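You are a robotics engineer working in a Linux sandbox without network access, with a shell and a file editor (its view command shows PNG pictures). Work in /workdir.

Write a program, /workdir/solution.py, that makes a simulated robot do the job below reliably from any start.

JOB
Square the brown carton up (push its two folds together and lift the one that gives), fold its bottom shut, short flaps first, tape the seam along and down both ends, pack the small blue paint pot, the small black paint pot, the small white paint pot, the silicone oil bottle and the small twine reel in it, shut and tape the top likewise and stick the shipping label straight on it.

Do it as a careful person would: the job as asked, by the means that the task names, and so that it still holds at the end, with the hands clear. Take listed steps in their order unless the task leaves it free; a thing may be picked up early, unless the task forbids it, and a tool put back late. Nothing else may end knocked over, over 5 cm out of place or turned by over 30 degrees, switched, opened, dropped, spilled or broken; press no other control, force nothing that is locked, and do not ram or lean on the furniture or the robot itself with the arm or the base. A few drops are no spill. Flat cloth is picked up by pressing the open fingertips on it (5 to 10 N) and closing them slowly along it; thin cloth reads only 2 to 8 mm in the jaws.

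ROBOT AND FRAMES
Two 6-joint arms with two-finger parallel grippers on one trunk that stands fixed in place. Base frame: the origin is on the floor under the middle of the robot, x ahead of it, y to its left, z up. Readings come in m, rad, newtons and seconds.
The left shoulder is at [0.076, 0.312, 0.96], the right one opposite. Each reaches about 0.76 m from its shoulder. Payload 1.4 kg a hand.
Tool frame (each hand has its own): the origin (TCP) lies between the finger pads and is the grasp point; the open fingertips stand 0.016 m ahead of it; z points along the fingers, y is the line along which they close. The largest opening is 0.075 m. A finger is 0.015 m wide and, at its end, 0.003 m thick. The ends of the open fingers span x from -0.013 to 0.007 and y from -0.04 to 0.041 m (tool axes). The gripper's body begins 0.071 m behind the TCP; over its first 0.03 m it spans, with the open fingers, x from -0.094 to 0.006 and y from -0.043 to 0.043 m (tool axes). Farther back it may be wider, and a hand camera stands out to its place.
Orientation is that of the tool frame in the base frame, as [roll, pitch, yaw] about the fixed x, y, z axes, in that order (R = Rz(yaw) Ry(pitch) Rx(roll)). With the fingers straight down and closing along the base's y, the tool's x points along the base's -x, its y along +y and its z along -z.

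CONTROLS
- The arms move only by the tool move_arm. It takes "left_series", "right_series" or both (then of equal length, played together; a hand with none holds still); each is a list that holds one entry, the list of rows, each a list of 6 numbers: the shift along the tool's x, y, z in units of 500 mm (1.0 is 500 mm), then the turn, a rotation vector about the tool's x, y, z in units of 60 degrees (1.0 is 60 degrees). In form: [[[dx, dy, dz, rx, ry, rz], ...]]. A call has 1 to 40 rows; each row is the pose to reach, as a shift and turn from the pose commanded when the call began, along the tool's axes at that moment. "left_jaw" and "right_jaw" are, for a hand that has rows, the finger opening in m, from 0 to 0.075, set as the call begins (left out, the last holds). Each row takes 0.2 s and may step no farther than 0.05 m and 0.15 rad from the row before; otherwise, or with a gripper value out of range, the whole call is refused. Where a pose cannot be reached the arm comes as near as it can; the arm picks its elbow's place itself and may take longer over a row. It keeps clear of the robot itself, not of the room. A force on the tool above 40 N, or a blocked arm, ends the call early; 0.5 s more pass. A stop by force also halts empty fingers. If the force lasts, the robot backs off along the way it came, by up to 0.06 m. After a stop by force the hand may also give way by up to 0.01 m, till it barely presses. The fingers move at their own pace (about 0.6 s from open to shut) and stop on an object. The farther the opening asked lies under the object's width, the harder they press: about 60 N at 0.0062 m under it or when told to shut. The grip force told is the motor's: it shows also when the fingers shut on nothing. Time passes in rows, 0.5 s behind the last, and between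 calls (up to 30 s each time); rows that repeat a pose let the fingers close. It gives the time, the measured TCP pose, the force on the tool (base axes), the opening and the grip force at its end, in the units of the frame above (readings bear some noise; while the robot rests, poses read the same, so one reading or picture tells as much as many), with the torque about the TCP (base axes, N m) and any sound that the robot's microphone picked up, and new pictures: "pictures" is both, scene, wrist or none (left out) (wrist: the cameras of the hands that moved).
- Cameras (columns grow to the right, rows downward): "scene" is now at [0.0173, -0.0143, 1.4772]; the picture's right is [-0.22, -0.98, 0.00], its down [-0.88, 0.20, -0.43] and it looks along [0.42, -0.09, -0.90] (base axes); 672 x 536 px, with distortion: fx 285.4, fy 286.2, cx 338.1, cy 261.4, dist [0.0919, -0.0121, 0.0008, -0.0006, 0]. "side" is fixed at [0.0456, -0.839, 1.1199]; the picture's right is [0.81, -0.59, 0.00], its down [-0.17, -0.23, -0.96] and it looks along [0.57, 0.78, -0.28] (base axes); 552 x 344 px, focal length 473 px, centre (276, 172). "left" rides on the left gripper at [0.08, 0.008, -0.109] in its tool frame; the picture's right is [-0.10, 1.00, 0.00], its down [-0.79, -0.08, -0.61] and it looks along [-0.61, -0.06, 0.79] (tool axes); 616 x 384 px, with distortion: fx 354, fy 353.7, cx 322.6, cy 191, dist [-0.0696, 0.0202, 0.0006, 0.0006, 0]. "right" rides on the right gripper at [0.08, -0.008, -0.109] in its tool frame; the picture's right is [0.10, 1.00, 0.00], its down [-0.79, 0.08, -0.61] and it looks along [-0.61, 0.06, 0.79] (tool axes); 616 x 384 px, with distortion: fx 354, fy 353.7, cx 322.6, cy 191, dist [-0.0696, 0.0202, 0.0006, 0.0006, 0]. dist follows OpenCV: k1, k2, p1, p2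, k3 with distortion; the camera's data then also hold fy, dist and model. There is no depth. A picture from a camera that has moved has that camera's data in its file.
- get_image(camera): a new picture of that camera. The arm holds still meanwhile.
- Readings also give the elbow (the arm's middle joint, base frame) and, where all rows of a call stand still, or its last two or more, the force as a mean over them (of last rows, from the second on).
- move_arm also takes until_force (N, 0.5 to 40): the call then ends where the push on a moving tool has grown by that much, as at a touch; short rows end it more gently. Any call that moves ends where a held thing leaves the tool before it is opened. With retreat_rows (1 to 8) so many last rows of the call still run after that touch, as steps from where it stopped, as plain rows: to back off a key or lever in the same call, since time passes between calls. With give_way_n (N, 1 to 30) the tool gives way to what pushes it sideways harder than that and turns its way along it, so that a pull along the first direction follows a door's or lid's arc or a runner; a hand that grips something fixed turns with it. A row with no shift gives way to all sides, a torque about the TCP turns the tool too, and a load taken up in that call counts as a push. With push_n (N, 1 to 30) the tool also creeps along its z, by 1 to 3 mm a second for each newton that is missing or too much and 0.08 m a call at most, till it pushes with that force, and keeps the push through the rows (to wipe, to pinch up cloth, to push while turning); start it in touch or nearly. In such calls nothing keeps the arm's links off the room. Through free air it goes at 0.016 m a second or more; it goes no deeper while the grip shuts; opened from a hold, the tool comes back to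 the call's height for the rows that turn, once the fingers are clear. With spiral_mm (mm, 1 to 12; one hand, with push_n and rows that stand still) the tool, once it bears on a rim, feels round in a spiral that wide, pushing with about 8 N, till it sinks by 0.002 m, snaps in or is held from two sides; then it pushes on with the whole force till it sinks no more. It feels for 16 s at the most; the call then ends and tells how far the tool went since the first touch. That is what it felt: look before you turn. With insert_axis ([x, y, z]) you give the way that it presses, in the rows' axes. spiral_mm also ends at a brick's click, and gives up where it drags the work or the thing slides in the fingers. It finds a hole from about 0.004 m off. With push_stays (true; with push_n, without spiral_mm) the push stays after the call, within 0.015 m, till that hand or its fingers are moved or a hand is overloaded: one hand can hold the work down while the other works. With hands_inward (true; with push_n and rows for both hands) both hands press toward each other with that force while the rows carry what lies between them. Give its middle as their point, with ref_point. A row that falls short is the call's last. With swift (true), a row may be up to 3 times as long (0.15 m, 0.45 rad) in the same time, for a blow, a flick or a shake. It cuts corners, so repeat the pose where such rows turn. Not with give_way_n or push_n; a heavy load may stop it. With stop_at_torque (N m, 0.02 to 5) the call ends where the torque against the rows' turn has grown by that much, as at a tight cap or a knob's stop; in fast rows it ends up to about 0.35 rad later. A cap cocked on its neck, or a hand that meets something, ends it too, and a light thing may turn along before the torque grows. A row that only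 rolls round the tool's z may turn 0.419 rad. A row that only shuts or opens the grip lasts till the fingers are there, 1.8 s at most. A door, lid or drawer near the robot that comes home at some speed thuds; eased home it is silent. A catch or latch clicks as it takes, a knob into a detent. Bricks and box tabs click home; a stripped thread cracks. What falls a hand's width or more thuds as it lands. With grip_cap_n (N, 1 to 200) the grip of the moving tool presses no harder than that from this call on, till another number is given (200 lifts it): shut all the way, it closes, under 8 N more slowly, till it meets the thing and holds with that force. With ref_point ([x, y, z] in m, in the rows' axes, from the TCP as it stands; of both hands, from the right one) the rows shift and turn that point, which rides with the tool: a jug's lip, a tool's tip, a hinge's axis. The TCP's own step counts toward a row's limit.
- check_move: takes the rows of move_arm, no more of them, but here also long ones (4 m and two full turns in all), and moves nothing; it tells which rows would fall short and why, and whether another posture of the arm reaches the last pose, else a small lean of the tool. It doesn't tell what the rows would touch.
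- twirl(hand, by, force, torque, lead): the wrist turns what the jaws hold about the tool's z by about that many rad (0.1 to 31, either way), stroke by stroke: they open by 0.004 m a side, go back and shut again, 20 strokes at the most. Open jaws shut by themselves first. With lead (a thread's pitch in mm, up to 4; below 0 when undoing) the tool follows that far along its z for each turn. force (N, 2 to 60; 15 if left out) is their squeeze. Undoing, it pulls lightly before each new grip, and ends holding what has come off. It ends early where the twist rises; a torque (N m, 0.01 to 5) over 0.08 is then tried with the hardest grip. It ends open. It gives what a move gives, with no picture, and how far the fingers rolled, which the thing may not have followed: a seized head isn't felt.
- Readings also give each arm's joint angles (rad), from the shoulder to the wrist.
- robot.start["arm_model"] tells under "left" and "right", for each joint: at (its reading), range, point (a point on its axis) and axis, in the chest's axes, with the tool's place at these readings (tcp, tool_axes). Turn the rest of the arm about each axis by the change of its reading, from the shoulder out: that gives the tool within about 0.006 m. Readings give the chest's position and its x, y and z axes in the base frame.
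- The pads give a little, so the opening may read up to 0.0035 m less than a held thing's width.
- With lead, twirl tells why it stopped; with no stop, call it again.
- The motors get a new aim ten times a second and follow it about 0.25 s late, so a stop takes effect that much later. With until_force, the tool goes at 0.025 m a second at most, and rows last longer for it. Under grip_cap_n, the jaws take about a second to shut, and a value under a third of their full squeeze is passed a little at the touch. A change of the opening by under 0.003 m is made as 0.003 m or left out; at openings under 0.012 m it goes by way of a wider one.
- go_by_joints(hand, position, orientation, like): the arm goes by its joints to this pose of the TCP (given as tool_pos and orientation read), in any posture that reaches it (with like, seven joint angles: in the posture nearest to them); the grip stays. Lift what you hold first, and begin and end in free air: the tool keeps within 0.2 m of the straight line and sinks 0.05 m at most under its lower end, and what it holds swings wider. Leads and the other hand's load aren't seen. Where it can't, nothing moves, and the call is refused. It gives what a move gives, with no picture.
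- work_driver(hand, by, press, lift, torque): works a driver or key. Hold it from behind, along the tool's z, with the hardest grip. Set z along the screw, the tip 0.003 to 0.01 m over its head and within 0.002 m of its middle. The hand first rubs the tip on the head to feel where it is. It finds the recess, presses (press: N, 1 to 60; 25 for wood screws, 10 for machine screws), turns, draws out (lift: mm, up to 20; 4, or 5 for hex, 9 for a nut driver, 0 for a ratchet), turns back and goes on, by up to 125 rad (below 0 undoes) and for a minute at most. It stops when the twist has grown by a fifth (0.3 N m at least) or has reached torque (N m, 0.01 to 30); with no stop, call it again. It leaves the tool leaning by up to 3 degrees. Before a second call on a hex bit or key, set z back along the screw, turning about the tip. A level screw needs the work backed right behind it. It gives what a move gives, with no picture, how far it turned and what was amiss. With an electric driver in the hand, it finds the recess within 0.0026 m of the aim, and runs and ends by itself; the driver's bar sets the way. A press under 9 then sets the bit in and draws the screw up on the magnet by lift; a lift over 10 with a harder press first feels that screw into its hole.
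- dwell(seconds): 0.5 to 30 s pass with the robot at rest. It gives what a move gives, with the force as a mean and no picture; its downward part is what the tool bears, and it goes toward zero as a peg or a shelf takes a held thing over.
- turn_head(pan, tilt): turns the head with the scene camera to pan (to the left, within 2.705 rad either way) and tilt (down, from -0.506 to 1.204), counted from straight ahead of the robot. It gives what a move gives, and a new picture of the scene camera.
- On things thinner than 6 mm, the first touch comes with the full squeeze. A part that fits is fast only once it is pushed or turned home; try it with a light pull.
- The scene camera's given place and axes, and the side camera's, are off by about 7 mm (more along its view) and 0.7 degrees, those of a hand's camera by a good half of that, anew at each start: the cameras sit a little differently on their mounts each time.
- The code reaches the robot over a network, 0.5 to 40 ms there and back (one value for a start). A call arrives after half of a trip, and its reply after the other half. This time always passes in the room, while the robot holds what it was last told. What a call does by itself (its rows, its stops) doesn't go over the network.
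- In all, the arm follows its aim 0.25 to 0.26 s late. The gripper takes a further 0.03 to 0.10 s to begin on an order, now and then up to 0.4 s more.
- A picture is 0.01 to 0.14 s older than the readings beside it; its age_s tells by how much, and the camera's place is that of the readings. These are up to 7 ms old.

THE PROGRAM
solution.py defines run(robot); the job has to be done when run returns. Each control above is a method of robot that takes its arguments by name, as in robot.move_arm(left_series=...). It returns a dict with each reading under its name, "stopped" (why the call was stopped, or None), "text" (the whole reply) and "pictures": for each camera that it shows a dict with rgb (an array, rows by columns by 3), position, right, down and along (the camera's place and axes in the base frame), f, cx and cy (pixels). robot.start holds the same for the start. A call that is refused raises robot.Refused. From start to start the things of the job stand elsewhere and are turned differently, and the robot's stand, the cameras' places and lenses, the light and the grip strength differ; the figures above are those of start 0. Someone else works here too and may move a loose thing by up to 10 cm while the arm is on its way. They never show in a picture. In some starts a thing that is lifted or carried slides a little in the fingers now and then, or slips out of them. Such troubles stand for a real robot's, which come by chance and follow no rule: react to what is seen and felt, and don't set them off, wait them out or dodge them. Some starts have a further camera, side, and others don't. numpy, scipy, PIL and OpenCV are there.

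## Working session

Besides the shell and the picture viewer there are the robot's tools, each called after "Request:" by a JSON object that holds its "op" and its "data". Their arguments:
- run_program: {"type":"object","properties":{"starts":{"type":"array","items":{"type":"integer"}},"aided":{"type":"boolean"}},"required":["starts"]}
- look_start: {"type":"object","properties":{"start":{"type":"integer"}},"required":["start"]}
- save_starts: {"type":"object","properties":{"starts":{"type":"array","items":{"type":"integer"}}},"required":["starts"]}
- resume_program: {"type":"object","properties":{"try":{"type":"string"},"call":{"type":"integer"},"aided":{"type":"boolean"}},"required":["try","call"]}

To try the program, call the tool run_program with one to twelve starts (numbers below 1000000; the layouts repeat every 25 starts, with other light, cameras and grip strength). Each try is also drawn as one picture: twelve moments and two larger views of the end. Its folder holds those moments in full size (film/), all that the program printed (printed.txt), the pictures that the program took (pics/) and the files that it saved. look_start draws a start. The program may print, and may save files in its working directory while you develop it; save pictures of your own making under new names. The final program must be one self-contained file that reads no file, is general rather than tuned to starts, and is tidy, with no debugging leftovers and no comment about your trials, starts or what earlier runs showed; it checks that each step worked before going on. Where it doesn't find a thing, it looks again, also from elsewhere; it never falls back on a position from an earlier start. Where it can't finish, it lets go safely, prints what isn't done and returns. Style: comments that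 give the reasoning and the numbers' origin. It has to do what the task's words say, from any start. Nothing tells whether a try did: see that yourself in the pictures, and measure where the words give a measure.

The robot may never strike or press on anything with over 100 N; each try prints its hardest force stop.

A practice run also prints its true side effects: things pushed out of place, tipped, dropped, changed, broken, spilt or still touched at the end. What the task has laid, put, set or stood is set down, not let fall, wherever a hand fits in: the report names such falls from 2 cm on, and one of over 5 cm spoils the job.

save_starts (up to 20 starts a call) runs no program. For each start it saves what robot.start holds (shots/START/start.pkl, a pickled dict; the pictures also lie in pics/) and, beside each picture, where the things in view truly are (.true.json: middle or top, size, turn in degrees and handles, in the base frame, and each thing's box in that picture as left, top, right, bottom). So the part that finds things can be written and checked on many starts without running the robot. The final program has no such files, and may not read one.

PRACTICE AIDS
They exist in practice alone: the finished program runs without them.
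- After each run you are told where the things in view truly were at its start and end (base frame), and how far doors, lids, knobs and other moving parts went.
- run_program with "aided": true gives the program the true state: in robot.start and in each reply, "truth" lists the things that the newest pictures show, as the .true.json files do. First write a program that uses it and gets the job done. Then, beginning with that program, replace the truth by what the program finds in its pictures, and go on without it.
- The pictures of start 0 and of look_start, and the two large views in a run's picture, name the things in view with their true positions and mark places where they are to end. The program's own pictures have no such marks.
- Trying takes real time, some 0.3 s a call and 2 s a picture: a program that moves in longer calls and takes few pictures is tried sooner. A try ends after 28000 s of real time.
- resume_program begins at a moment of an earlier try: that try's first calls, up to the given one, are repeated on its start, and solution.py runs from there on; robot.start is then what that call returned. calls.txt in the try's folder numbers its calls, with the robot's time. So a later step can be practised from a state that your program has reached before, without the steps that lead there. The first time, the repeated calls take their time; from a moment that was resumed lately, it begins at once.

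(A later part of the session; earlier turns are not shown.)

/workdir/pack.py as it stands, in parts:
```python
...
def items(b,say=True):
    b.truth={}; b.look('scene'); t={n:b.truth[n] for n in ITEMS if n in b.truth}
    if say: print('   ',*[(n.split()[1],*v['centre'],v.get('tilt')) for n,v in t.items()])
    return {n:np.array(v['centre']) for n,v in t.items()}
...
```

```bash
cd /workdir; cat src/p2_picture.py; cat build.py edit.py s.sh g.sh f.sh d2.sh t0.py
```

```text
from p1_arm import *  #dev

# ---------------------------------------------------------------------------------------------
# Pictures
#
# A thing is modelled as a list of parts, each the corners of a convex solid and a colour; later
# parts cover earlier ones, and a part whose colour is None may look anyhow.
# It is found by sliding its drawing over the picture, and measured by
# fitting the drawing's outlines to the colour edges.
# ---------------------------------------------------------------------------------------------

# Colours are told by (log red/green, log green/blue, log brightness), less the bench's values in
# the same camera. That takes out the camera's colour cast and the light; shade only changes the last.
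CARD_TINT = np.array([0.09, 0.115])


def ramp(value, none, full):
    return ((value - none) / (full - none)).clip(0, 1).astype(np.float32)


def card_share(rg, gb, light):
    brown = (rg * CARD_TINT[0] + gb * CARD_TINT[1]) / (CARD_TINT @ CARD_TINT)
    aside = (rg * CARD_TINT[1] - gb * CARD_TINT[0]) / (CARD_TINT @ CARD_TINT)
    return ramp(brown, 0.19, 0.81) * ramp(np.abs(aside) / (0.25 + 0.2 * np.abs(brown)), 2, 1)


def band(value, low, high, soft):
    return ramp(value, low - soft, low) * ramp(value, high + soft, high)


# Typical tones: red (0.9, 0), tape (0.3, 0.55), yellow (0.1, 1.1), blue (-0.4, -0.9), white and
# black (-0.1, -0.2), the mat (-0.22, -0.3). Each ramp lies halfway to the colours next to it.
COLOURS = {
    'card': card_share,
    'bench': lambda rg, gb, light: band(rg, -0.025, 0.05, 0.03) * band(gb, -0.04, 0.07, 0.04),
    'buff': lambda rg, gb, light: band(rg, -0.03, 0.15, 0.15) * band(gb, 0.03, 0.2, 0.2),
    'red': lambda rg, gb, light: ramp(rg, 0.3, 0.65) * ramp(gb, 0.45, 0.2),
    'tape': lambda rg, gb, light: band(rg, 0.18, 0.45, 0.12) * ramp(gb, 0.17, 0.4),
    'yellow': lambda rg, gb, light: ramp(rg, 0.45, 0.3) * ramp(gb, 0.2, 0.7),
    'blue': lambda rg, gb, light: ramp(gb, -0.4, -0.68),
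    'mat': lambda rg, gb, light: band(rg, -0.36, -0.17, 0.07) * band(gb, -0.45, -0.2, 0.12) * ramp(light, -0.1, -0.4),
    'white': lambda rg, gb, light: (band(rg, -0.14, -0.03, 0.07) * ramp(gb, -0.05, -0.13)
                                    * ramp(light, -0.55, 0.0)),
    'black': lambda rg, gb, light: (band(rg, -0.17, 0.0, 0.08) * band(gb, -0.35, -0.08, 0.15)
                                    * ramp(light, -0.6, -1.1)),
}


class Picture:
    """A picture without distortion, with its camera's pose and what is hidden in it."""

    def __init__(self, shot):
        self.focal = np.array([shot['f'], shot.get('fy', shot['f'])])
        self.centre = np.array([shot['cx'], shot['cy']])
        self.told = self.pose = frame(shot['position'], axes(shot['along'], shot['right']))
        rgb = np.asarray(shot['rgb'], np.uint8)
        self.shape = rows, columns = rgb.shape[:2]
        lens = np.r_[np.c_[np.diag(self.focal), self.centre], [UP]]
        u, v = cv2.initUndistortRectifyMap(lens, np.array(shot.get('dist', [0] * 5), float), None, lens,
                                           (columns, rows), cv2.CV_32FC1)
        rgb = cv2.remap(rgb, u, v, cv2.INTER_CUBIC, borderMode=cv2.BORDER_REPLICATE)
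        self.rgb = rgb  #dev
        self.hidden = (u < 2) | (v < 2) | (u > columns - 3) | (v > rows - 3)
        self.hidden[[0, -1]] = self.hidden[:, [0, -1]] = True
        logs = np.log(cv2.GaussianBlur(rgb.astype(np.float32), (0, 0), 0.6) + 4)
        self.tones = np.dstack([logs[..., :2] - logs[..., 1:], logs.mean(2)])
        self.bench, self.layers = ZERO, {}

    def layer(self, colour):
        """For each pixel how much of it has this colour, from 0 to 1."""
        if colour not in self.layers:
            self.layers[colour] = COLOURS[colour](*np.moveaxis(self.tones - self.bench, 2, 0))
        return self.layers[colour]

    def project(self, points, pose=None):
        seen = app(inv(self.pose if pose is None else pose), points)
        return self.centre + self.focal * seen[..., :2] / seen[..., 2:].clip(0.01)

    def scale(self, parts):
        """Pixels to the metre at the parts."""
        middle = np.concatenate([points for points, _ in parts]).mean(0)
        return self.focal[0] / np.linalg.norm(middle - self.pose[:3, 3])

    @staticmethod
    def at(image, pixels):
        """The image's values at these (column, row) places, interpolated."""
        return map_coordinates(image, [pixels[..., 1], pixels[..., 0]], float, order=1, mode='nearest')

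    def draw(self, solids):
        """For each pixel the number of the last solid that covers it, counted from 1."""
        canvas = np.zeros(self.shape, np.uint8)
        for number, points in enumerate(solids, 1):
            hull = cv2.convexHull((self.project(points).clip(-4000, 4000) * 16).astype(np.int32))
            cv2.fillConvexPoly(canvas, hull, number, shift=4)
        return canvas

    def masks(self, parts):
        """For each colour the pixels in which the parts show it, and the pixels that tell nothing."""
        canvas = self.draw([points for points, _ in parts])
        colours = ['background'] + [colour for _, colour in parts]
        masks = {colour: np.array([c == colour for c in colours])[canvas] for colour in colours[1:]}
        return masks, masks.pop(None, np.zeros(self.shape, bool))

    def hide(self, solids):
        self.hidden |= self.draw(solids) > 0

    def tones_at(self, points):
        """The tones at those of the points that are in view and well lit."""
        pixels = self.project(points)
        pixels = pixels[self.at(self.hidden, pixels) == 0].round().astype(int)
        tones = self.tones[pixels[:, 1], pixels[:, 0]]
        return tones[tones[:, 2] > 4.3]

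    def best_shift(self, parts, shifts):
        """Of these shifts of the parts, the one that covers most of their colours, and its score.

        A rim round the parts counts against them where their colours go on beyond the outline.
        """
        masks, unknown = self.masks(parts)
        masks = {colour: mask.astype(np.uint8) for colour, mask in masks.items() if mask.any()}
        if not masks:
            return shifts[0], 0.0
        rims = {colour: (cv2.dilate(mask, np.ones((11, 11))) - mask) * ~unknown for colour, mask in masks.items()}
        x, y, width, height = cv2.boundingRect(sum(masks.values()) + sum(rims.values()))
        middle = np.concatenate([points for points, _ in parts]).mean(0)
        places = self.project(middle + shifts) - self.project(middle) + [x + width // 2, y + height // 2]
        scores = np.zeros(len(shifts))
        for colour, mask in masks.items():
            kernel = (mask / mask.sum() - 0.7 * rims[colour] / (rims[colour].sum() + 1))[y:y + height, x:x + width]
            seen = np.where(self.hidden, np.float32(0.25), self.layer(colour))
            scores += self.at(cv2.filter2D(seen, -1, kernel, borderType=cv2.BORDER_CONSTANT), places)
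        return shifts[scores.argmax()], scores.max() / len(masks)

    def edges(self, parts, reach):
        """Pairs points on the parts' outlines with the colour edges within reach (m) of them.

        Returns the points as weights on the parts' corners, the outline's normals, the edges'
        pixels, and how many points were in view.
        """
        corners = np.concatenate([points for points, _ in parts])
        pixels, (masks, unknown) = self.project(corners), self.masks(parts)
        hidden = self.hidden | unknown
        reach = int(np.clip(reach * self.scale(parts), 3, 50))
        width = max(2, reach // 4)
        offsets = np.arange(-reach - width, reach + width + 1)
        found, in_view, first = [(np.zeros((0, len(corners))), np.zeros((0, 2)), np.zeros((0, 2)))], 0, 0
        drawn = {colour: cv2.GaussianBlur(mask.astype(np.float32), (0, 0), 1) for colour, mask in masks.items()}
        for points, colour in parts:
            hull = cv2.convexHull(pixels[first:first + len(points)].astype(np.float32), returnPoints=False)
            begin, end = first + hull[:, 0], first + np.roll(hull[:, 0], -1)
            first += len(points)
            if colour is None:
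                continue
            # One point to about 6 mm of outline.
            counts = np.ceil(np.linalg.norm(corners[end] - corners[begin], axis=1) / 0.006).astype(int)
            along = np.concatenate([(np.arange(n) + 0.5) / n for n in counts])[:, None]
            begin, end = np.repeat(begin, counts), np.repeat(end, counts)
            weights = np.eye(len(corners))[begin] * (1 - along) + np.eye(len(corners))[end] * along
            spots, normals = self.project(weights @ corners), (pixels[end] - pixels[begin])[:, ::-1] * [1, -1]
            normals /= np.linalg.norm(normals, axis=1, keepdims=True) + 1e-9
            inside, on, outside = (self.at(drawn[colour], spots + k * normals) for k in (-2, 0, 2))
            free = (inside - outside > 0.6) & (on < 0.85) & (self.at(hidden, spots + 3 * normals) == 0)
            free &= self.at(hidden, spots - 2 * normals) == 0
            if not free.any():
                continue
            weights, spots, normals = weights[free], spots[free], normals[free]
            in_view += len(spots)
            lines = spots[:, None] + normals[:, None] * offsets[:, None]
            step = np.array([[1.0] * width + [0.0] + [-1.0] * width]) / width
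            drop = cv2.filter2D(self.at(self.layer(colour), lines), -1, step)
            drop *= cv2.filter2D(self.at(self.hidden, lines), -1, np.ones_like(step)) < 0.5
            # Of two edges the nearer one is preferred; a parabola gives the place between pixels.
            drop = (drop * (1 - 0.3 * (offsets / reach) ** 2))[:, width:-width]
            peak = drop.argmax(1).clip(1, 2 * reach - 1)
            before, top, after = (drop[np.arange(len(peak)), peak + k] for k in (-1, 0, 1))
            good = (top > 0.4) & (np.minimum(before, after) > 0) & (np.maximum(before, after) <= top)
            shift = peak - reach + 0.5 * (before - after) / np.minimum(before - 2 * top + after, -1e-6)
            found.append((weights[good], normals[good], (spots + normals * shift[:, None])[good]))
        return [np.concatenate(column) for column in zip(*found)] + [in_view]


def fit(pictures, model, spread, reaches, cameras=None):
    """Fits model(x), a list of parts, to the pictures, with x held near 0 by its spread.

    With cameras(x) the pictures' poses are fitted too. Returns x, its standard deviations, and
    the share of the visible outline that has an edge within 2 pixels or 2 mm.
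    """
    spread = np.asarray(spread, float)
    x = np.zeros(len(spread))

    def poses(x):
        return cameras(x) if cameras else [picture.pose for picture in pictures]

    def errors(x):
        corners = np.concatenate([points for points, _ in model(x)])
        return np.concatenate([((picture.project(weights @ corners, pose) - pixels) * normals).sum(1)
                               for picture, pose, (weights, normals, pixels, _)
                               in zip(pictures, poses(x), edges)])

    for reach in reaches:
        edges = [picture.edges(model(x), reach) for picture in pictures]
        # Errors beyond a fifth of the reach count less and less.
        tolerance = np.concatenate([np.full(len(found[0]), np.clip(reach * picture.scale(model(x)) / 5, 0.8, 10))
                                    for picture, found in zip(pictures, edges)])
        for _ in range(3):
            error = errors(x)
            slopes = np.array([(errors(x + d) - error) * 1e3 for d in np.diag(spread * 1e-3)]).T
            weighted = slopes.T * 0.25 / tolerance ** 2 / (1 + (error / tolerance) ** 2) ** 2
            doubt = np.linalg.inv(weighted @ slopes + np.eye(len(x)))
            x = x - spread * (doubt @ (weighted @ error + x / spread))
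        for picture, pose in zip(pictures, poses(x)):
            picture.pose = pose
    near = max(2, 0.002 * min(picture.scale(model(x)) for picture in pictures))
    in_view = sum(found[3] for found in edges)
    return x, spread * np.sqrt(np.diag(doubt)), (np.abs(errors(x)) < near).sum() / max(in_view, 8)


def bench_tones(pictures, on_card=None):
    """The bench's tones in one camera's pictures.

    They lie a known step from the carton's, which are read at the points on_card. Without such
    points they are the commonest tones that have that brown beside them.
    """
    places = np.mgrid[0.38:0.7:0.006, -0.7:0.4:0.006].reshape(2, -1).T
    tones = np.concatenate([picture.tones_at(np.c_[places, np.full(len(places), TABLE)]) for picture in pictures])
    if on_card is None:
        bins = np.arange(-0.15, 0.6, 0.005)
        count = cv2.GaussianBlur(np.histogram2d(tones[:, 0], tones[:, 1], [bins, bins])[0], (0, 0), 2.5)
        i, j = (CARD_TINT / 0.005).round().astype(int)
        both = count[:-i, :-j] + np.minimum(count[i:, j:], 2 * count[:-i, :-j])
        tint = bins[list(np.unravel_index(both.argmax(), both.shape))] + 0.0025
    else:
        tint = np.median(np.concatenate([picture.tones_at(on_card) for picture in pictures]), axis=0)[:2] - CARD_TINT
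    near = np.linalg.norm(tones[:, :2] - tint, axis=1) < 0.04
    return np.median(tones[near], axis=0) if near.any() else ZERO
"""build.py final | build.py [VERBOSE=1] [STOP='name'] [RETRY=1] [KEEP=1]"""
import sys,glob,re
text='\n'.join(re.sub(r'^from p\d\w+ import \*  #dev\n','',open(f).read()) for f in sorted(glob.glob('/workdir/src/p[0-9]*.py')))
if sys.argv[1:]==['final']: text=''.join(l for l in text.splitlines(True) if not l.rstrip().endswith('#dev'))
else: text+='\nVERBOSE=0; STOP=None; RETRY=0; KEEP=0\n'+'\n'.join(sys.argv[1:])+'\n'+open('/workdir/src/dev.py').read()
open('/workdir/solution.py','w').write(text); compile(text,'solution.py','exec'); print(len(text.splitlines()),'lines')
"""helpers for editing the sources"""
import re,glob
def files(): return sorted(glob.glob('/workdir/src/*.py'))
def sub(old,new,count=1):
    hits=[f for f in files() if old in open(f).read()]
    assert len(hits)==1,(len(hits),old[:70])
    s=open(hits[0]).read(); assert count==0 or s.count(old)==count,(s.count(old),old[:70]); open(hits[0],'w').write(s.replace(old,new))
def put(name,text,cls=None,after=None):
    """replace def name (or insert after def `after`); empty text deletes"""
    hits=[]; text=text.lstrip("\n")
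    for f in files():
        if f.endswith('dev.py'): continue
        s=open(f).read(); a=s.find(f'class {cls}') if cls else 0
        if a<0: continue
        ind='    ' if (text.startswith(' ') or cls or not text) else ''
        m=re.compile(rf'^(?:{ind}@\w+\n)?{ind}def {after or name}\(',re.M).search(s,a)
        if m:
            e=re.compile(rf'\n\n+(?= {{0,{len(ind)}}}[^ \n])|\n*\Z').search(s,m.end()); hits.append((f,s,m.start(),e))
    assert len(hits)==1,(name,len(hits))
    f,s,a,e=hits[0]; text=text.strip('\n'); gap='\n\n' if text.startswith(' ') else '\n\n\n'
    if after: s=s[:e.start()]+gap+text+s[e.start():]
    elif text: s=s[:a]+text+s[e.start():]
    else: s=s[:a]+s[e.end():]
    open(f,'w').write(s)
#!/bin/bash
# summary of the last n runs
for R in $(ls -d runs/* | tail -${1:-4}); do echo "# $R $(grep '^==' $R/out.txt | tail -1 | cut -c1-70)"; grep "Could not\|FAILED\|While\|GAVE\|Error\|STOP\|heard.*\(thud\|clat\|crack\)\|^   label\|SHORT\|File" $R/out.txt | cut -c1-${W:-170} | head -${N:-14}; done
#!/bin/bash
# g.sh run from to : log between call numbers
awk -v a=$2 -v b=$3 '{n=($1=="=="||$1=="ck"||$1=="FAILED")?$2:$1; if(n~/^[0-9]+$/) c=n+0; if(c>=a&&c<=b) print}' runs/$1*/out.txt | grep -v "^ *ck \|${X:-zzzz}" | sed 's/np.float64//g; s/\([0-9]\)\.\([] ]\)/\1\2/g; s/  */ /g; s/\[ /[/g; s/ \]/]/g; s/see carton/C/' | cut -c1-${W:-200}
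#!/bin/bash
# filtered tail
W=${W:-260} ./o.sh 2000 | grep -v "see carton.* e $\|see carton.* e [a-z]\|see tape gun\|^ ck\|${X:-zzzz}" | sed 's/bb=[89]. *//; s/fb=[89]. *//; s/lb=9. *//; s/rb=9. *//; s/lw=[89]. *//; s/np.float64//g' | tail -${1:-60}
#!/bin/bash
# dry runs split over two processes
A=(); B=(); i=0; for s in "$@"; do if (( i++ % 2 )); then B+=($s); else A+=($s); fi; done
cd /workdir; export OMP_NUM_THREADS=1; python dry.py ${A[@]} > /tmp/a.txt 2>&1 & python dry.py ${B[@]} > /tmp/b.txt 2>&1; wait; cat /tmp/a.txt /tmp/b.txt | sed "s/np.float64//g; s/array//g; s/'//g"
import sys,pickle,numpy as np,glob
S={'__name__':'sol'}; exec(compile(open('/workdir/solution.py').read(),'solution.py','exec'),S); globals().update({k:v for k,v in S.items() if k[0]!='_'}); unpack_=S['unpack_']
class Fake:
    class Refused(Exception): pass
    start=pickle.load(open('/workdir/shots/0/start.pkl','rb'))
def load(f):
    j=Job(Fake); c=pickle.load(open(glob.glob('/workdir/runs/'+f)[0],'rb'))
    for o,s in zip(parts_(j),c['state']): o.__dict__.update(unpack_(s))
    D.job=j; return j
```

```bash
cd /workdir; for r in runs/106* runs/107*; do echo $r; cat $r/printed.txt | cut -c1-420 | head -40; done; grep -h SHORT runs/*/out.txt | cut -c1-260 | tail -12
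```

```text
runs/106_start0
runs/107_start0
    SHORT 210 left hand out of reach, approached as far as the arm can row 1 (row 1: the arm would meet the other arm; short by 0.009 m and 0.035 rad)
    SHORT 211 right hand out of reach, approached as far as the arm can row 9 (row 9: joint 4 at its end (1 is at the shoulder); short by 0.014 m and 0.017 rad)
    SHORT 215 left hand out of reach, approached as far as the arm can row 1 (row 1: the arm would meet the other arm; short by 0.006 m and 0.017 rad)
    SHORT 328 left hand out of reach, approached as far as the arm can row 4 (row 4: joint 4 at its end (1 is at the shoulder); short by 0.007 m and 0.0 rad)
    SHORT 552 left hand out of reach, approached as far as the arm can row 1 (row 1: the arm would meet the other arm; short by 0.007 m and 0.0 rad)
    SHORT 553 left hand out of reach, approached as far as the arm can row 1 (row 1: the arm would meet the other arm; short by 0.012 m and 0.017 rad)
    SHORT 554 left hand out of reach, approached as far as the arm can row 1 (row 1: the arm would meet the other arm; short by 0.018 m and 0.035 rad)
    SHORT 555 left hand out of reach, approached as far as the arm can row 2 (row 2: the arm would meet the other arm; short by 0.01 m and 0.0 rad)
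    SHORT 556 left hand out of reach, approached as far as the arm can row 1 (row 1: the arm would meet the other arm; short by 0.015 m and 0.0 rad)
    SHORT 557 left hand out of reach, approached as far as the arm can row 1 (row 1: the arm would meet the other arm; short by 0.015 m and 0.0 rad)
    SHORT 558 left hand out of reach, approached as far as the arm can row 1 (row 1: the arm would meet the other arm; short by 0.013 m and 0.0 rad)
    SHORT 635 right hand out of reach, approached as far as the arm can row 8 (row 8: the arm can't take that pose from this posture; short by 0.01 m and 0.0 rad)
```

```bash
cd /workdir; for r in runs/106* runs/107*; do echo $r; cat $r/out.txt | cut -c1-420 | head -40; done; grep SHORT runs/{08,09,10}*/out.txt | cut -c1-230
```

```text
runs/106_start0
{'stopped': None, 'time': 0.0, 'left_tool_pos': [0.2536, 0.47, 0.9786], 'left_orientation': [3.14, -0.011, -3.138], 'right_tool_pos': [0.312, -0.1141, 0.981], 'right_orientation': [3.131, -0.005, -3.138]}
{'stopped': None, 'time': 1.4, 'left_tool_pos': [0.2527, 0.4694, 0.9853], 'left_orientation': [3.141, -0.014, -3.138], 'right_tool_pos': [0.311, -0.1149, 0.988], 'right_orientation': [3.135, -0.009, -3.138]}
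{'stopped': None, 'time': 3.9, 'left_tool_pos': [0.2529, 0.1702, 0.9881], 'left_orientation': [-3.138, -0.012, 3.141], 'right_tool_pos': [0.3109, -0.114, 1.0218], 'right_orientation': [-3.136, -0.017, 2.663], 'right hand out of reach, approached as far as the arm can': 'row 10 (row 10: joint 4 at its end (1 is at the shoulder); short by 0.004 m and 0.035 rad)'}
time: 3.9
left_tool_pos: [0.2529, 0.1702, 0.9881]
left_orientation: [-3.138, -0.012, 3.141]
left_ft_force: [-2.3, 1.0, -1.9]
left_wrist_torque: [-0.01, 0.01, -0.04]
left_opening: 0.0752
left_finger_force: 0.0
left_joint angles: [0.496, 0.0, 0.0, 1.796, 1.354, 1.562, 0.496]
left_elbow: [0.0781, 0.29, 1.2241]
right_tool_pos: [0.3109, -0.114, 1.0218]
right_orientation: [-3.136, -0.017, 2.663]
right_ft_force: [-2.4, -1.6, -1.7]
right_wrist_torque: [0.02, -0.01, 0.01]
right_opening: 0.0752
right_finger_force: 0.1
right_joint angles: [0.513, 0.265, 0.0, 1.36, 1.529, 1.559, 0.991]
right_elbow: [0.1382, -0.2562, 1.2149]
right hand out of reach, approached as far as the arm can: row 10 (row 10: joint 4 at its end (1 is at the shoulder); short by 0.004 m and 0.035 rad)
left joints allow a turn about the tool's z of: [2.793, -1.571]
right joints allow a turn about the tool's z of: [1.047, -0.175]
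c
{'stopped': None, 'time': 4.6, 'left_tool_pos': [0.2531, 0.1701, 0.9881], 'left_orientation': [-3.136, -0.01, 3.14], 'right_tool_pos': [0.3109, -0.1142, 1.022], 'right_orientation': [-3.136, -0.017, 2.663]}
{'stopped': None, 'time': 7.1, 'left_tool_pos': [0.2532, 0.4684, 0.9879], 'left_orientation': [3.136, -0.005, -3.136], 'right_tool_pos': [0.311, -0.1141, 1.0221], 'right_orientation': [-3.138, -0.017, 2.663]}
{'stopped': None, 'time': 8.2, 'left_tool_pos': [0.3398, 0.4745, 1.0152], 'left_orientation': [3.124, 0.021, -3.142], 'left hand out of reach, approached as far as the arm can': 'row 3 (row 3: joint 4 at its end (1 is at the shoulder); short by 0.009 m and 0.0 rad)', 'right_tool_pos': [0.3118, -0.1146, 1.0215], 'right_orientation': [3.133, -0.011, 2.744]}
time: 8.2
left_tool_pos: [0.3398, 0.4745, 1.0152]
left_orientation: [3.124, 0.021, -3.142]
left_ft_force: [-1.9, -0.3, -1.3]
left_wrist_torque: [0.03, -0.05, -0.03]
left_opening: 0.0752
left_finger_force: 0.2
left_joint angles: [-0.492, 0.365, 0.0, 1.248, 1.503, 1.576, -0.492]
left_elbow: [0.1609, 0.354, 1.207]
left hand out of reach, approached as far as the arm can: row 3 (row 3: joint 4 at its end (1 is at the shoulder); short by 0.009 m and 0.0 rad)
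right_tool_pos: [0.3118, -0.1146, 1.0215]
right_orientation: [3.133, -0.011, 2.744]
right_ft_force: [-0.4, 0.0, -0.3]
runs/107_start0
over {'stopped': None, 'left_tool_p': [0.3993, 0.3713, 0.8791], 'left_orient': [-3.14, -0.014, 3.138], 'left_ft_for': [-1.6, -0.8, 0.9]}
press {'stopped': None, 'left_tool_p': [0.4053, 0.3724, 0.7524], 'left_orient': [3.14, 0.002, 3.138], 'left_ft_for': [-1.2, -0.6, 12.9]}
other short {'stopped': None, 'left_tool_p': [0.4052, 0.3725, 0.7524], 'left_orient': [3.14, 0.002, 3.138], 'left_ft_for': [-1.6, -0.7, 11.5], 'right hand ': 'row 5 (row 5: joint 4 at its end (1 is at the shoulder); short by 0.008 m and 0.0 rad)'}
null {'stopped': None, 'left_tool_p': [0.4052, 0.3725, 0.7524], 'left_orient': [3.14, 0.002, 3.138], 'left_ft_for': [-1.2, -0.5, 12.7]}
own short {'stopped': None, 'left_tool_p': [0.4153, 0.3656, 0.7569], 'left_orient': [3.138, -0.068, -0.809], 'left_ft_for': [-2.2, 0.3, 18.2], 'left hand o': 'row 18 (row 18: joint 6 at its end (1 is at the shoulder); short by 0.002 m and 0.07 rad)'}
null {'stopped': None, 'left_tool_p': [0.4152, 0.3656, 0.7569], 'left_orient': [3.138, -0.068, -0.809], 'left_ft_for': [-2.5, -0.9, 18.5]}
up 20 {'stopped': None, 'left_tool_p': [0.4149, 0.3656, 0.7592], 'left_orient': [3.14, -0.068, -0.809], 'left_ft_for': [1.1, -0.8, 7.5]}
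runs/081_start0/out.txt:    SHORT 256 left hand out of reach, approached as far as the arm can row 1 (row 1: the arm can't take that pose from this posture; short by 0.0 m and
runs/096_start1/out.txt:    SHORT 440 right hand out of reach, approached as far as the arm can row 6 (row 6: joint 4 at its end (1 is at the shoulder); short by 0.005 m and 0.0 rad)
runs/096_start7/out.txt:    SHORT 207 left hand out of reach, approached as far as the arm can row 39 (row 39: the arm would meet the other arm; short by 0.004 m and 0.017 rad)
runs/096_start7/out.txt:    SHORT 209 left hand out of reach, approached as far as the arm can row 1 (row 1: the arm would meet the other arm; short by 0.005 m and 0.017 rad)
runs/096_start7/out.txt:    SHORT 210 left hand out of reach, approached as far as the arm can row 1 (row 1: the arm would meet the other arm; short by 0.009 m and 0.035 rad)
runs/096_start7/out.txt:    SHORT 211 right hand out of reach, approached as far as the arm can row 9 (row 9: joint 4 at its end (1 is at the shoulder); short by 0.014 m and 0.017 rad)
runs/096_start7/out.txt:    SHORT 215 left hand out of reach, approached as far as the arm can row 1 (row 1: the arm would meet the other arm; short by 0.006 m and 0.017 rad)
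runs/100_start32/out.txt:    SHORT 328 left hand out of reach, approached as far as the arm can row 4 (row 4: joint 4 at its end (1 is at the shoulder); short by 0.007 m and 0.0 rad)
runs/105_start27/out.txt:    SHORT 552 left hand out of reach, approached as far as the arm can row 1 (row 1: the arm would meet the other arm; short by 0.007 m and 0.0 rad)
runs/105_start27/out.txt:    SHORT 553 left hand out of reach, approached as far as the arm can row 1 (row 1: the arm would meet the other arm; short by 0.012 m and 0.017 rad)
runs/105_start27/out.txt:    SHORT 554 left hand out of reach, approached as far as the arm can row 1 (row 1: the arm would meet the other arm; short by 0.018 m and 0.035 rad)
runs/105_start27/out.txt:    SHORT 555 left hand out of reach, approached as far as the arm can row 2 (row 2: the arm would meet the other arm; short by 0.01 m and 0.0 rad)
runs/105_start27/out.txt:    SHORT 556 left hand out of reach, approached as far as the arm can row 1 (row 1: the arm would meet the other arm; short by 0.015 m and 0.0 rad)
runs/105_start27/out.txt:    SHORT 557 left hand out of reach, approached as far as the arm can row 1 (row 1: the arm would meet the other arm; short by 0.015 m and 0.0 rad)
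runs/105_start27/out.txt:    SHORT 558 left hand out of reach, approached as far as the arm can row 1 (row 1: the arm would meet the other arm; short by 0.013 m and 0.0 rad)
runs/105_start27/out.txt:    SHORT 635 right hand out of reach, approached as far as the arm can row 8 (row 8: the arm can't take that pose from this posture; short by 0.01 m and 0.0 rad)
```

```bash
cd /workdir; cat > solution.py <<'E'
import numpy as np,sys
def run(robot):
    sys.stdout=open('out.txt','w',buffering=1)
    def show(t,r): print(t,{k:v for k,v in r.items() if k in('time','stopped','left_tool_pos','left_orientation','left_ft_force','left_joint angles','right_tool_pos') or 'hand' in k})
    r=robot.move_arm(left_series=[[[-0.03*i,0.0,0.02*i,0,0,0] for i in range(1,11)]]); show('over',r)
    p=np.array(r['left_tool_pos']); 
    r=robot.go_by_joints(hand='left',position=list(p+[0,0,0.01]),orientation=r['left_orientation'],like=r['left_joint angles']); show('gbj',r); print(r['text'][-400:])
    r=robot.move_arm(left_series=[[[0,0,0,0,0,0]]*2]); show('null',r)
    r=robot.move_arm(left_series=[[[0,0,0.03*i,0,0,0] for i in range(1,12)]]); show('press',r)
    q=np.array(r['left_tool_pos'])
    try:
        r=robot.go_by_joints(hand='left',position=list(q+[0,0,-0.02]),orientation=[3.14,0,3.138],like=r['left_joint angles']); show('gbj',r)
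    except robot.Refused as e: print('refused',e)
    r=robot.move_arm(left_series=[[[0,0,0,0,0,0]]*2]); show('null',r)
    r=robot.move_arm(left_series=[[[0,0,-0.04*i,0,0,0] for i in range(1,5)]]); show('up',r)
    for k in range(3):
        r=robot.move_arm(left_series=[[[-0.03*i,0,0,0,0,0] for i in range(1,12)]]); show('out',r)
    r=robot.go_by_joints(hand='left',position=list(p),orientation=[3.14,0,3.138],like=r['left_joint angles']); show('gbj',r)
    import time; t=time.time()
    print(robot.check_move(left_series=[[[-0.03*i,0,0,0,0,0] for i in range(1,22)]])); print(time.time()-t)
E
```

```text
(no output)
```

Request:
{"op": "run_program", "data": {"starts": [0], "aided": true}}

```text
start 0: the program ran to its end; ended at 15 s after 12 calls; force stops 0; side effects: none; picture: runs/108_start0/film.png
truly, at the start (base frame, m): brown carton middle [0.503, -0.131, 0.742], turned -96.0 degrees; small blue paint pot middle [0.487, 0.254, 0.776], turned -89.0 degrees; brown carton inside top [0.459, -0.126, 0.821], turned -96.0 degrees; small black paint pot middle [0.499, 0.177, 0.776], turned -81.0 degrees; small white paint pot middle [0.512, 0.1, 0.776], turned -73.0 degrees; silicone oil bottle middle [0.413, 0.209, 0.783], turned -81.0 degrees; small twine reel middle [0.428, 0.12, 0.772], turned 99.0 degrees; shipping label middle [0.621, 0.033, 0.815], turned -87.0 degrees; brown carton left bottom flap middle [0.42, -0.095, 0.748], turned to 0.0 degrees (shut 90.0, open 0.0); brown carton front bottom flap middle [0.414, -0.122, 0.742], turned to 0.0 degrees (shut 90.0, open 0.0); brown carton back bottom flap middle [0.397, -0.276, 0.751], turned to 0.0 degrees (shut 90.0, open 0.0); brown carton left wall middle [0.506, -0.104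, 0.748], turned to 2.0 degrees (shut 90.0, open 0.0); brown carton right bottom flap middle [0.398, -0.303, 0.744], turned to -0.0 degrees (shut 90.0, open 0.0); brown carton back wall middle [0.487, -0.285, 0.751], turned to 178.0 degrees (shut 90.0, open 0.0); brown carton right wall middle [0.484, -0.313, 0.744], turned to 2.0 degrees (shut 90.0, open 0.0); brown carton left top flap middle [0.592, -0.113, 0.748], turned to 0.0 degrees (shut 90.0, open 0.0)
truly, at the end (base frame, m): brown carton middle [0.503, -0.131, 0.742], turned -96.0 degrees; small blue paint pot middle [0.487, 0.254, 0.776], turned -89.0 degrees; brown carton inside top [0.459, -0.126, 0.821], turned -96.0 degrees; small black paint pot middle [0.499, 0.177, 0.776], turned -81.0 degrees; small white paint pot middle [0.512, 0.1, 0.776], turned -73.0 degrees; silicone oil bottle middle [0.413, 0.209, 0.783], turned -81.0 degrees; small twine reel middle [0.428, 0.12, 0.772], turned 99.0 degrees; shipping label middle [0.621, 0.033, 0.815], turned -87.0 degrees; brown carton left bottom flap middle [0.42, -0.095, 0.748], turned to 0.0 degrees (shut 90.0, open 0.0); brown carton front bottom flap middle [0.414, -0.122, 0.742], turned to 0.0 degrees (shut 90.0, open 0.0); brown carton back bottom flap middle [0.397, -0.276, 0.751], turned to 0.0 degrees (shut 90.0, open 0.0); brown carton left wall middle [0.506, -0.104, 0.748], turned to 2.0 degrees (shut 90.0, open 0.0); brown carton right bottom flap middle [0.398, -0.303, 0.744], turned to -0.0 degrees (shut 90.0, open 0.0); order board middle [0.458, 0.17, 0.743], turned -81.0 degrees; brown carton back wall middle [0.487, -0.285, 0.751], turned to 178.0 degrees (shut 90.0, open 0.0); brown carton right wall middle [0.484, -0.313, 0.744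], turned to 2.0 degrees (shut 90.0, open 0.0)
truly, parts that move: brown carton left bottom flap turns from 90 (shut) to 0 (open) degrees: 0 at the start, 0 to 0 on the way, 0 at the end; brown carton front bottom flap turns from 90 (shut) to 0 (open) degrees: 0 at the start, 0 to 0 on the way, 0 at the end; brown carton back bottom flap turns from 90 (shut) to 0 (open) degrees: 0 at the start, 0 to 0 on the way, 0 at the end; brown carton left wall turns from 90 (shut) to 0 (open) degrees: 2 at the start, 2 to 2 on the way, 2 at the end; brown carton right bottom flap turns from 90 (shut) to 0 (open) degrees: -0 at the start, -0 to -0 on the way, -0 at the end; brown carton back wall turns from 90 (shut) to 0 (open) degrees: 178 at the start, 178 to 178 on the way, 178 at the end; brown carton right wall turns from 90 (shut) to 0 (open) degrees: 2 at the start, 2 to 2 on the way, 2 at the end; brown carton left top flap turns from 90 (shut) to 0 (open) degrees: 0 at the start, 0 to 0 on the way, 0 at the end
```

```bash
cd /workdir; cat runs/108*/out.txt | cut -c1-420
```

```text
over {'stopped': None, 'time': 2.5, 'left_tool_pos': [0.399, 0.4707, 0.8795], 'left_orientation': [3.141, -0.01, 3.14], 'left_ft_force': [-1.7, -1.4, 0.8], 'left_joint angles': [-0.417, 0.628, 0.0, 1.398, 1.124, 1.576, -0.419], 'right_tool_pos': [0.312, -0.1141, 0.981]}
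gbj {'stopped': None, 'time': 3.3, 'left_tool_pos': [0.3971, 0.4704, 0.885], 'left_orientation': [-3.138, -0.021, 3.14], 'left_ft_force': [-0.6, -0.6, -1.0], 'left_joint angles': [-0.419, 0.627, 0.0, 1.382, 1.154, 1.574, -0.421], 'right_tool_pos': [0.312, -0.1141, 0.981]}
right_orientation: [3.131, -0.005, -3.138]
right_ft_force: [0.6, -0.2, 0.3]
right_wrist_torque: [-0.01, 0.0, 0.03]
right_opening: 0.0752
right_finger_force: 0.0
right_joint angles: [0.557, 0.297, 0.0, 1.48, 1.363, 1.56, 0.552]
right_elbow: [0.1431, -0.2491, 1.2121]
chest position: [-0.0002, 0.0, 0.9599]
chest axes: [[1.0, 0.0, 0.0], [0.0, 1.0, 0.0], [0.0, 0.0, 1.0]]
head pan, tilt: [-0.222, 1.126]
null {'stopped': None, 'time': 4.2, 'left_tool_pos': [0.3972, 0.4705, 0.8849], 'left_orientation': [-3.138, -0.019, 3.14], 'left_ft_force': [-0.7, -0.6, -1.7], 'left_joint angles': [-0.419, 0.627, 0.0, 1.381, 1.154, 1.574, -0.419], 'right_tool_pos': [0.312, -0.1141, 0.981]}
press {'stopped': None, 'time': 6.9, 'left_tool_pos': [0.4006, 0.4726, 0.7309], 'left_orientation': [3.136, 0.002, 3.14], 'left_ft_force': [0.6, 0.8, 0.0], 'left_joint angles': [-0.421, 0.878, 0.0, 1.606, 0.654, 1.576, -0.422], 'right_tool_pos': [0.312, -0.1141, 0.981]}
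gbj {'stopped': None, 'time': 7.6, 'left_tool_pos': [0.3983, 0.4724, 0.7146], 'left_orientation': [-3.142, -0.005, -3.141], 'left_ft_force': [-1.1, -0.7, -0.1], 'left_joint angles': [-0.422, 0.92, 0.0, 1.606, 0.621, 1.573, -0.422], 'right_tool_pos': [0.312, -0.1141, 0.981]}
null {'stopped': None, 'time': 8.5, 'left_tool_pos': [0.3988, 0.4721, 0.7147], 'left_orientation': [-3.142, -0.005, -3.141], 'left_ft_force': [-1.0, -0.5, -0.3], 'left_joint angles': [-0.422, 0.92, 0.0, 1.604, 0.621, 1.573, -0.422], 'right_tool_pos': [0.312, -0.1141, 0.981]}
up {'stopped': None, 'time': 9.8, 'left_tool_pos': [0.3957, 0.4707, 0.7829], 'left_orientation': [-3.135, -0.021, -3.142], 'left_ft_force': [0.3, -0.3, -1.1], 'left_joint angles': [-0.422, 0.77, 0.0, 1.571, 0.824, 1.573, -0.421], 'right_tool_pos': [0.312, -0.1141, 0.981]}
out {'stopped': None, 'time': 12.2, 'left_tool_pos': [0.536, 0.48, 0.8014], 'left_orientation': [3.11, 0.084, 3.135], 'left_ft_force': [-2.5, -0.7, 1.1], 'left_joint angles': [-0.332, 1.354, 0.0, 0.346, 1.351, 1.573, -0.337], 'left hand out of reach, approached as far as the arm can': "row 9 (row 9: the arm can't take that pose from this posture; short by 0.016 m and 0.0 rad)", 'right_tool_pos': [0.312, -0.1141, 0.98
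out {'stopped': None, 'time': 12.9, 'left_tool_pos': [0.5521, 0.485, 0.7998], 'left_orientation': [3.087, 0.148, 3.133], 'left_ft_force': [-3.1, -0.9, 1.0], 'left_joint angles': [-0.332, 1.356, 0.0, 0.347, 1.281, 1.573, -0.337], 'left hand out of reach, approached as far as the arm can': 'row 1 (row 1: joint 4 at its end (1 is at the shoulder); short by 0.015 m and 0.0 rad)', 'right_tool_pos': [0.312, -0.1141, 0.981]
out {'stopped': None, 'time': 13.6, 'left_tool_pos': [0.5566, 0.4866, 0.785], 'left_orientation': [3.082, 0.161, 3.131], 'left_ft_force': [-4.5, -1.8, -1.4], 'left_joint angles': [-0.332, 1.367, 0.0, 0.384, 1.22, 1.573, -0.337], 'left hand out of reach, approached as far as the arm can': "row 1 (row 1: the arm can't take that pose from this posture; short by 0.015 m and 0.0 rad)", 'right_tool_pos': [0.312, -0.1141, 0
gbj {'stopped': None, 'time': 15.0, 'left_tool_pos': [0.3964, 0.4678, 0.8723], 'left_orientation': [-3.131, -0.031, -3.14], 'left_ft_force': [3.2, 1.3, -0.7], 'left_joint angles': [-0.415, 0.644, 0.0, 1.407, 1.124, 1.573, -0.412], 'right_tool_pos': [0.312, -0.114, 0.981]}
{'stopped': None, 'text': 'left hand would fall short: row 7, 8, 9, 10, 11, 12, 13, 14, 15, 16, 17, 18, 19, 20, 21 (row 7: joint 4 at its end (1 is at the shoulder); short by 0.008 m and 0.0 rad; no clear posture reaches the last pose from here)', 'left hand would fall short': 'row 7, 8, 9, 10, 11, 12, 13, 14, 15, 16, 17, 18, 19, 20, 21 (row 7: joint 4 at its end (1 is at the shoulder); short by 0.008 m and 0.0 rad; 
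0.15244460105895996
```

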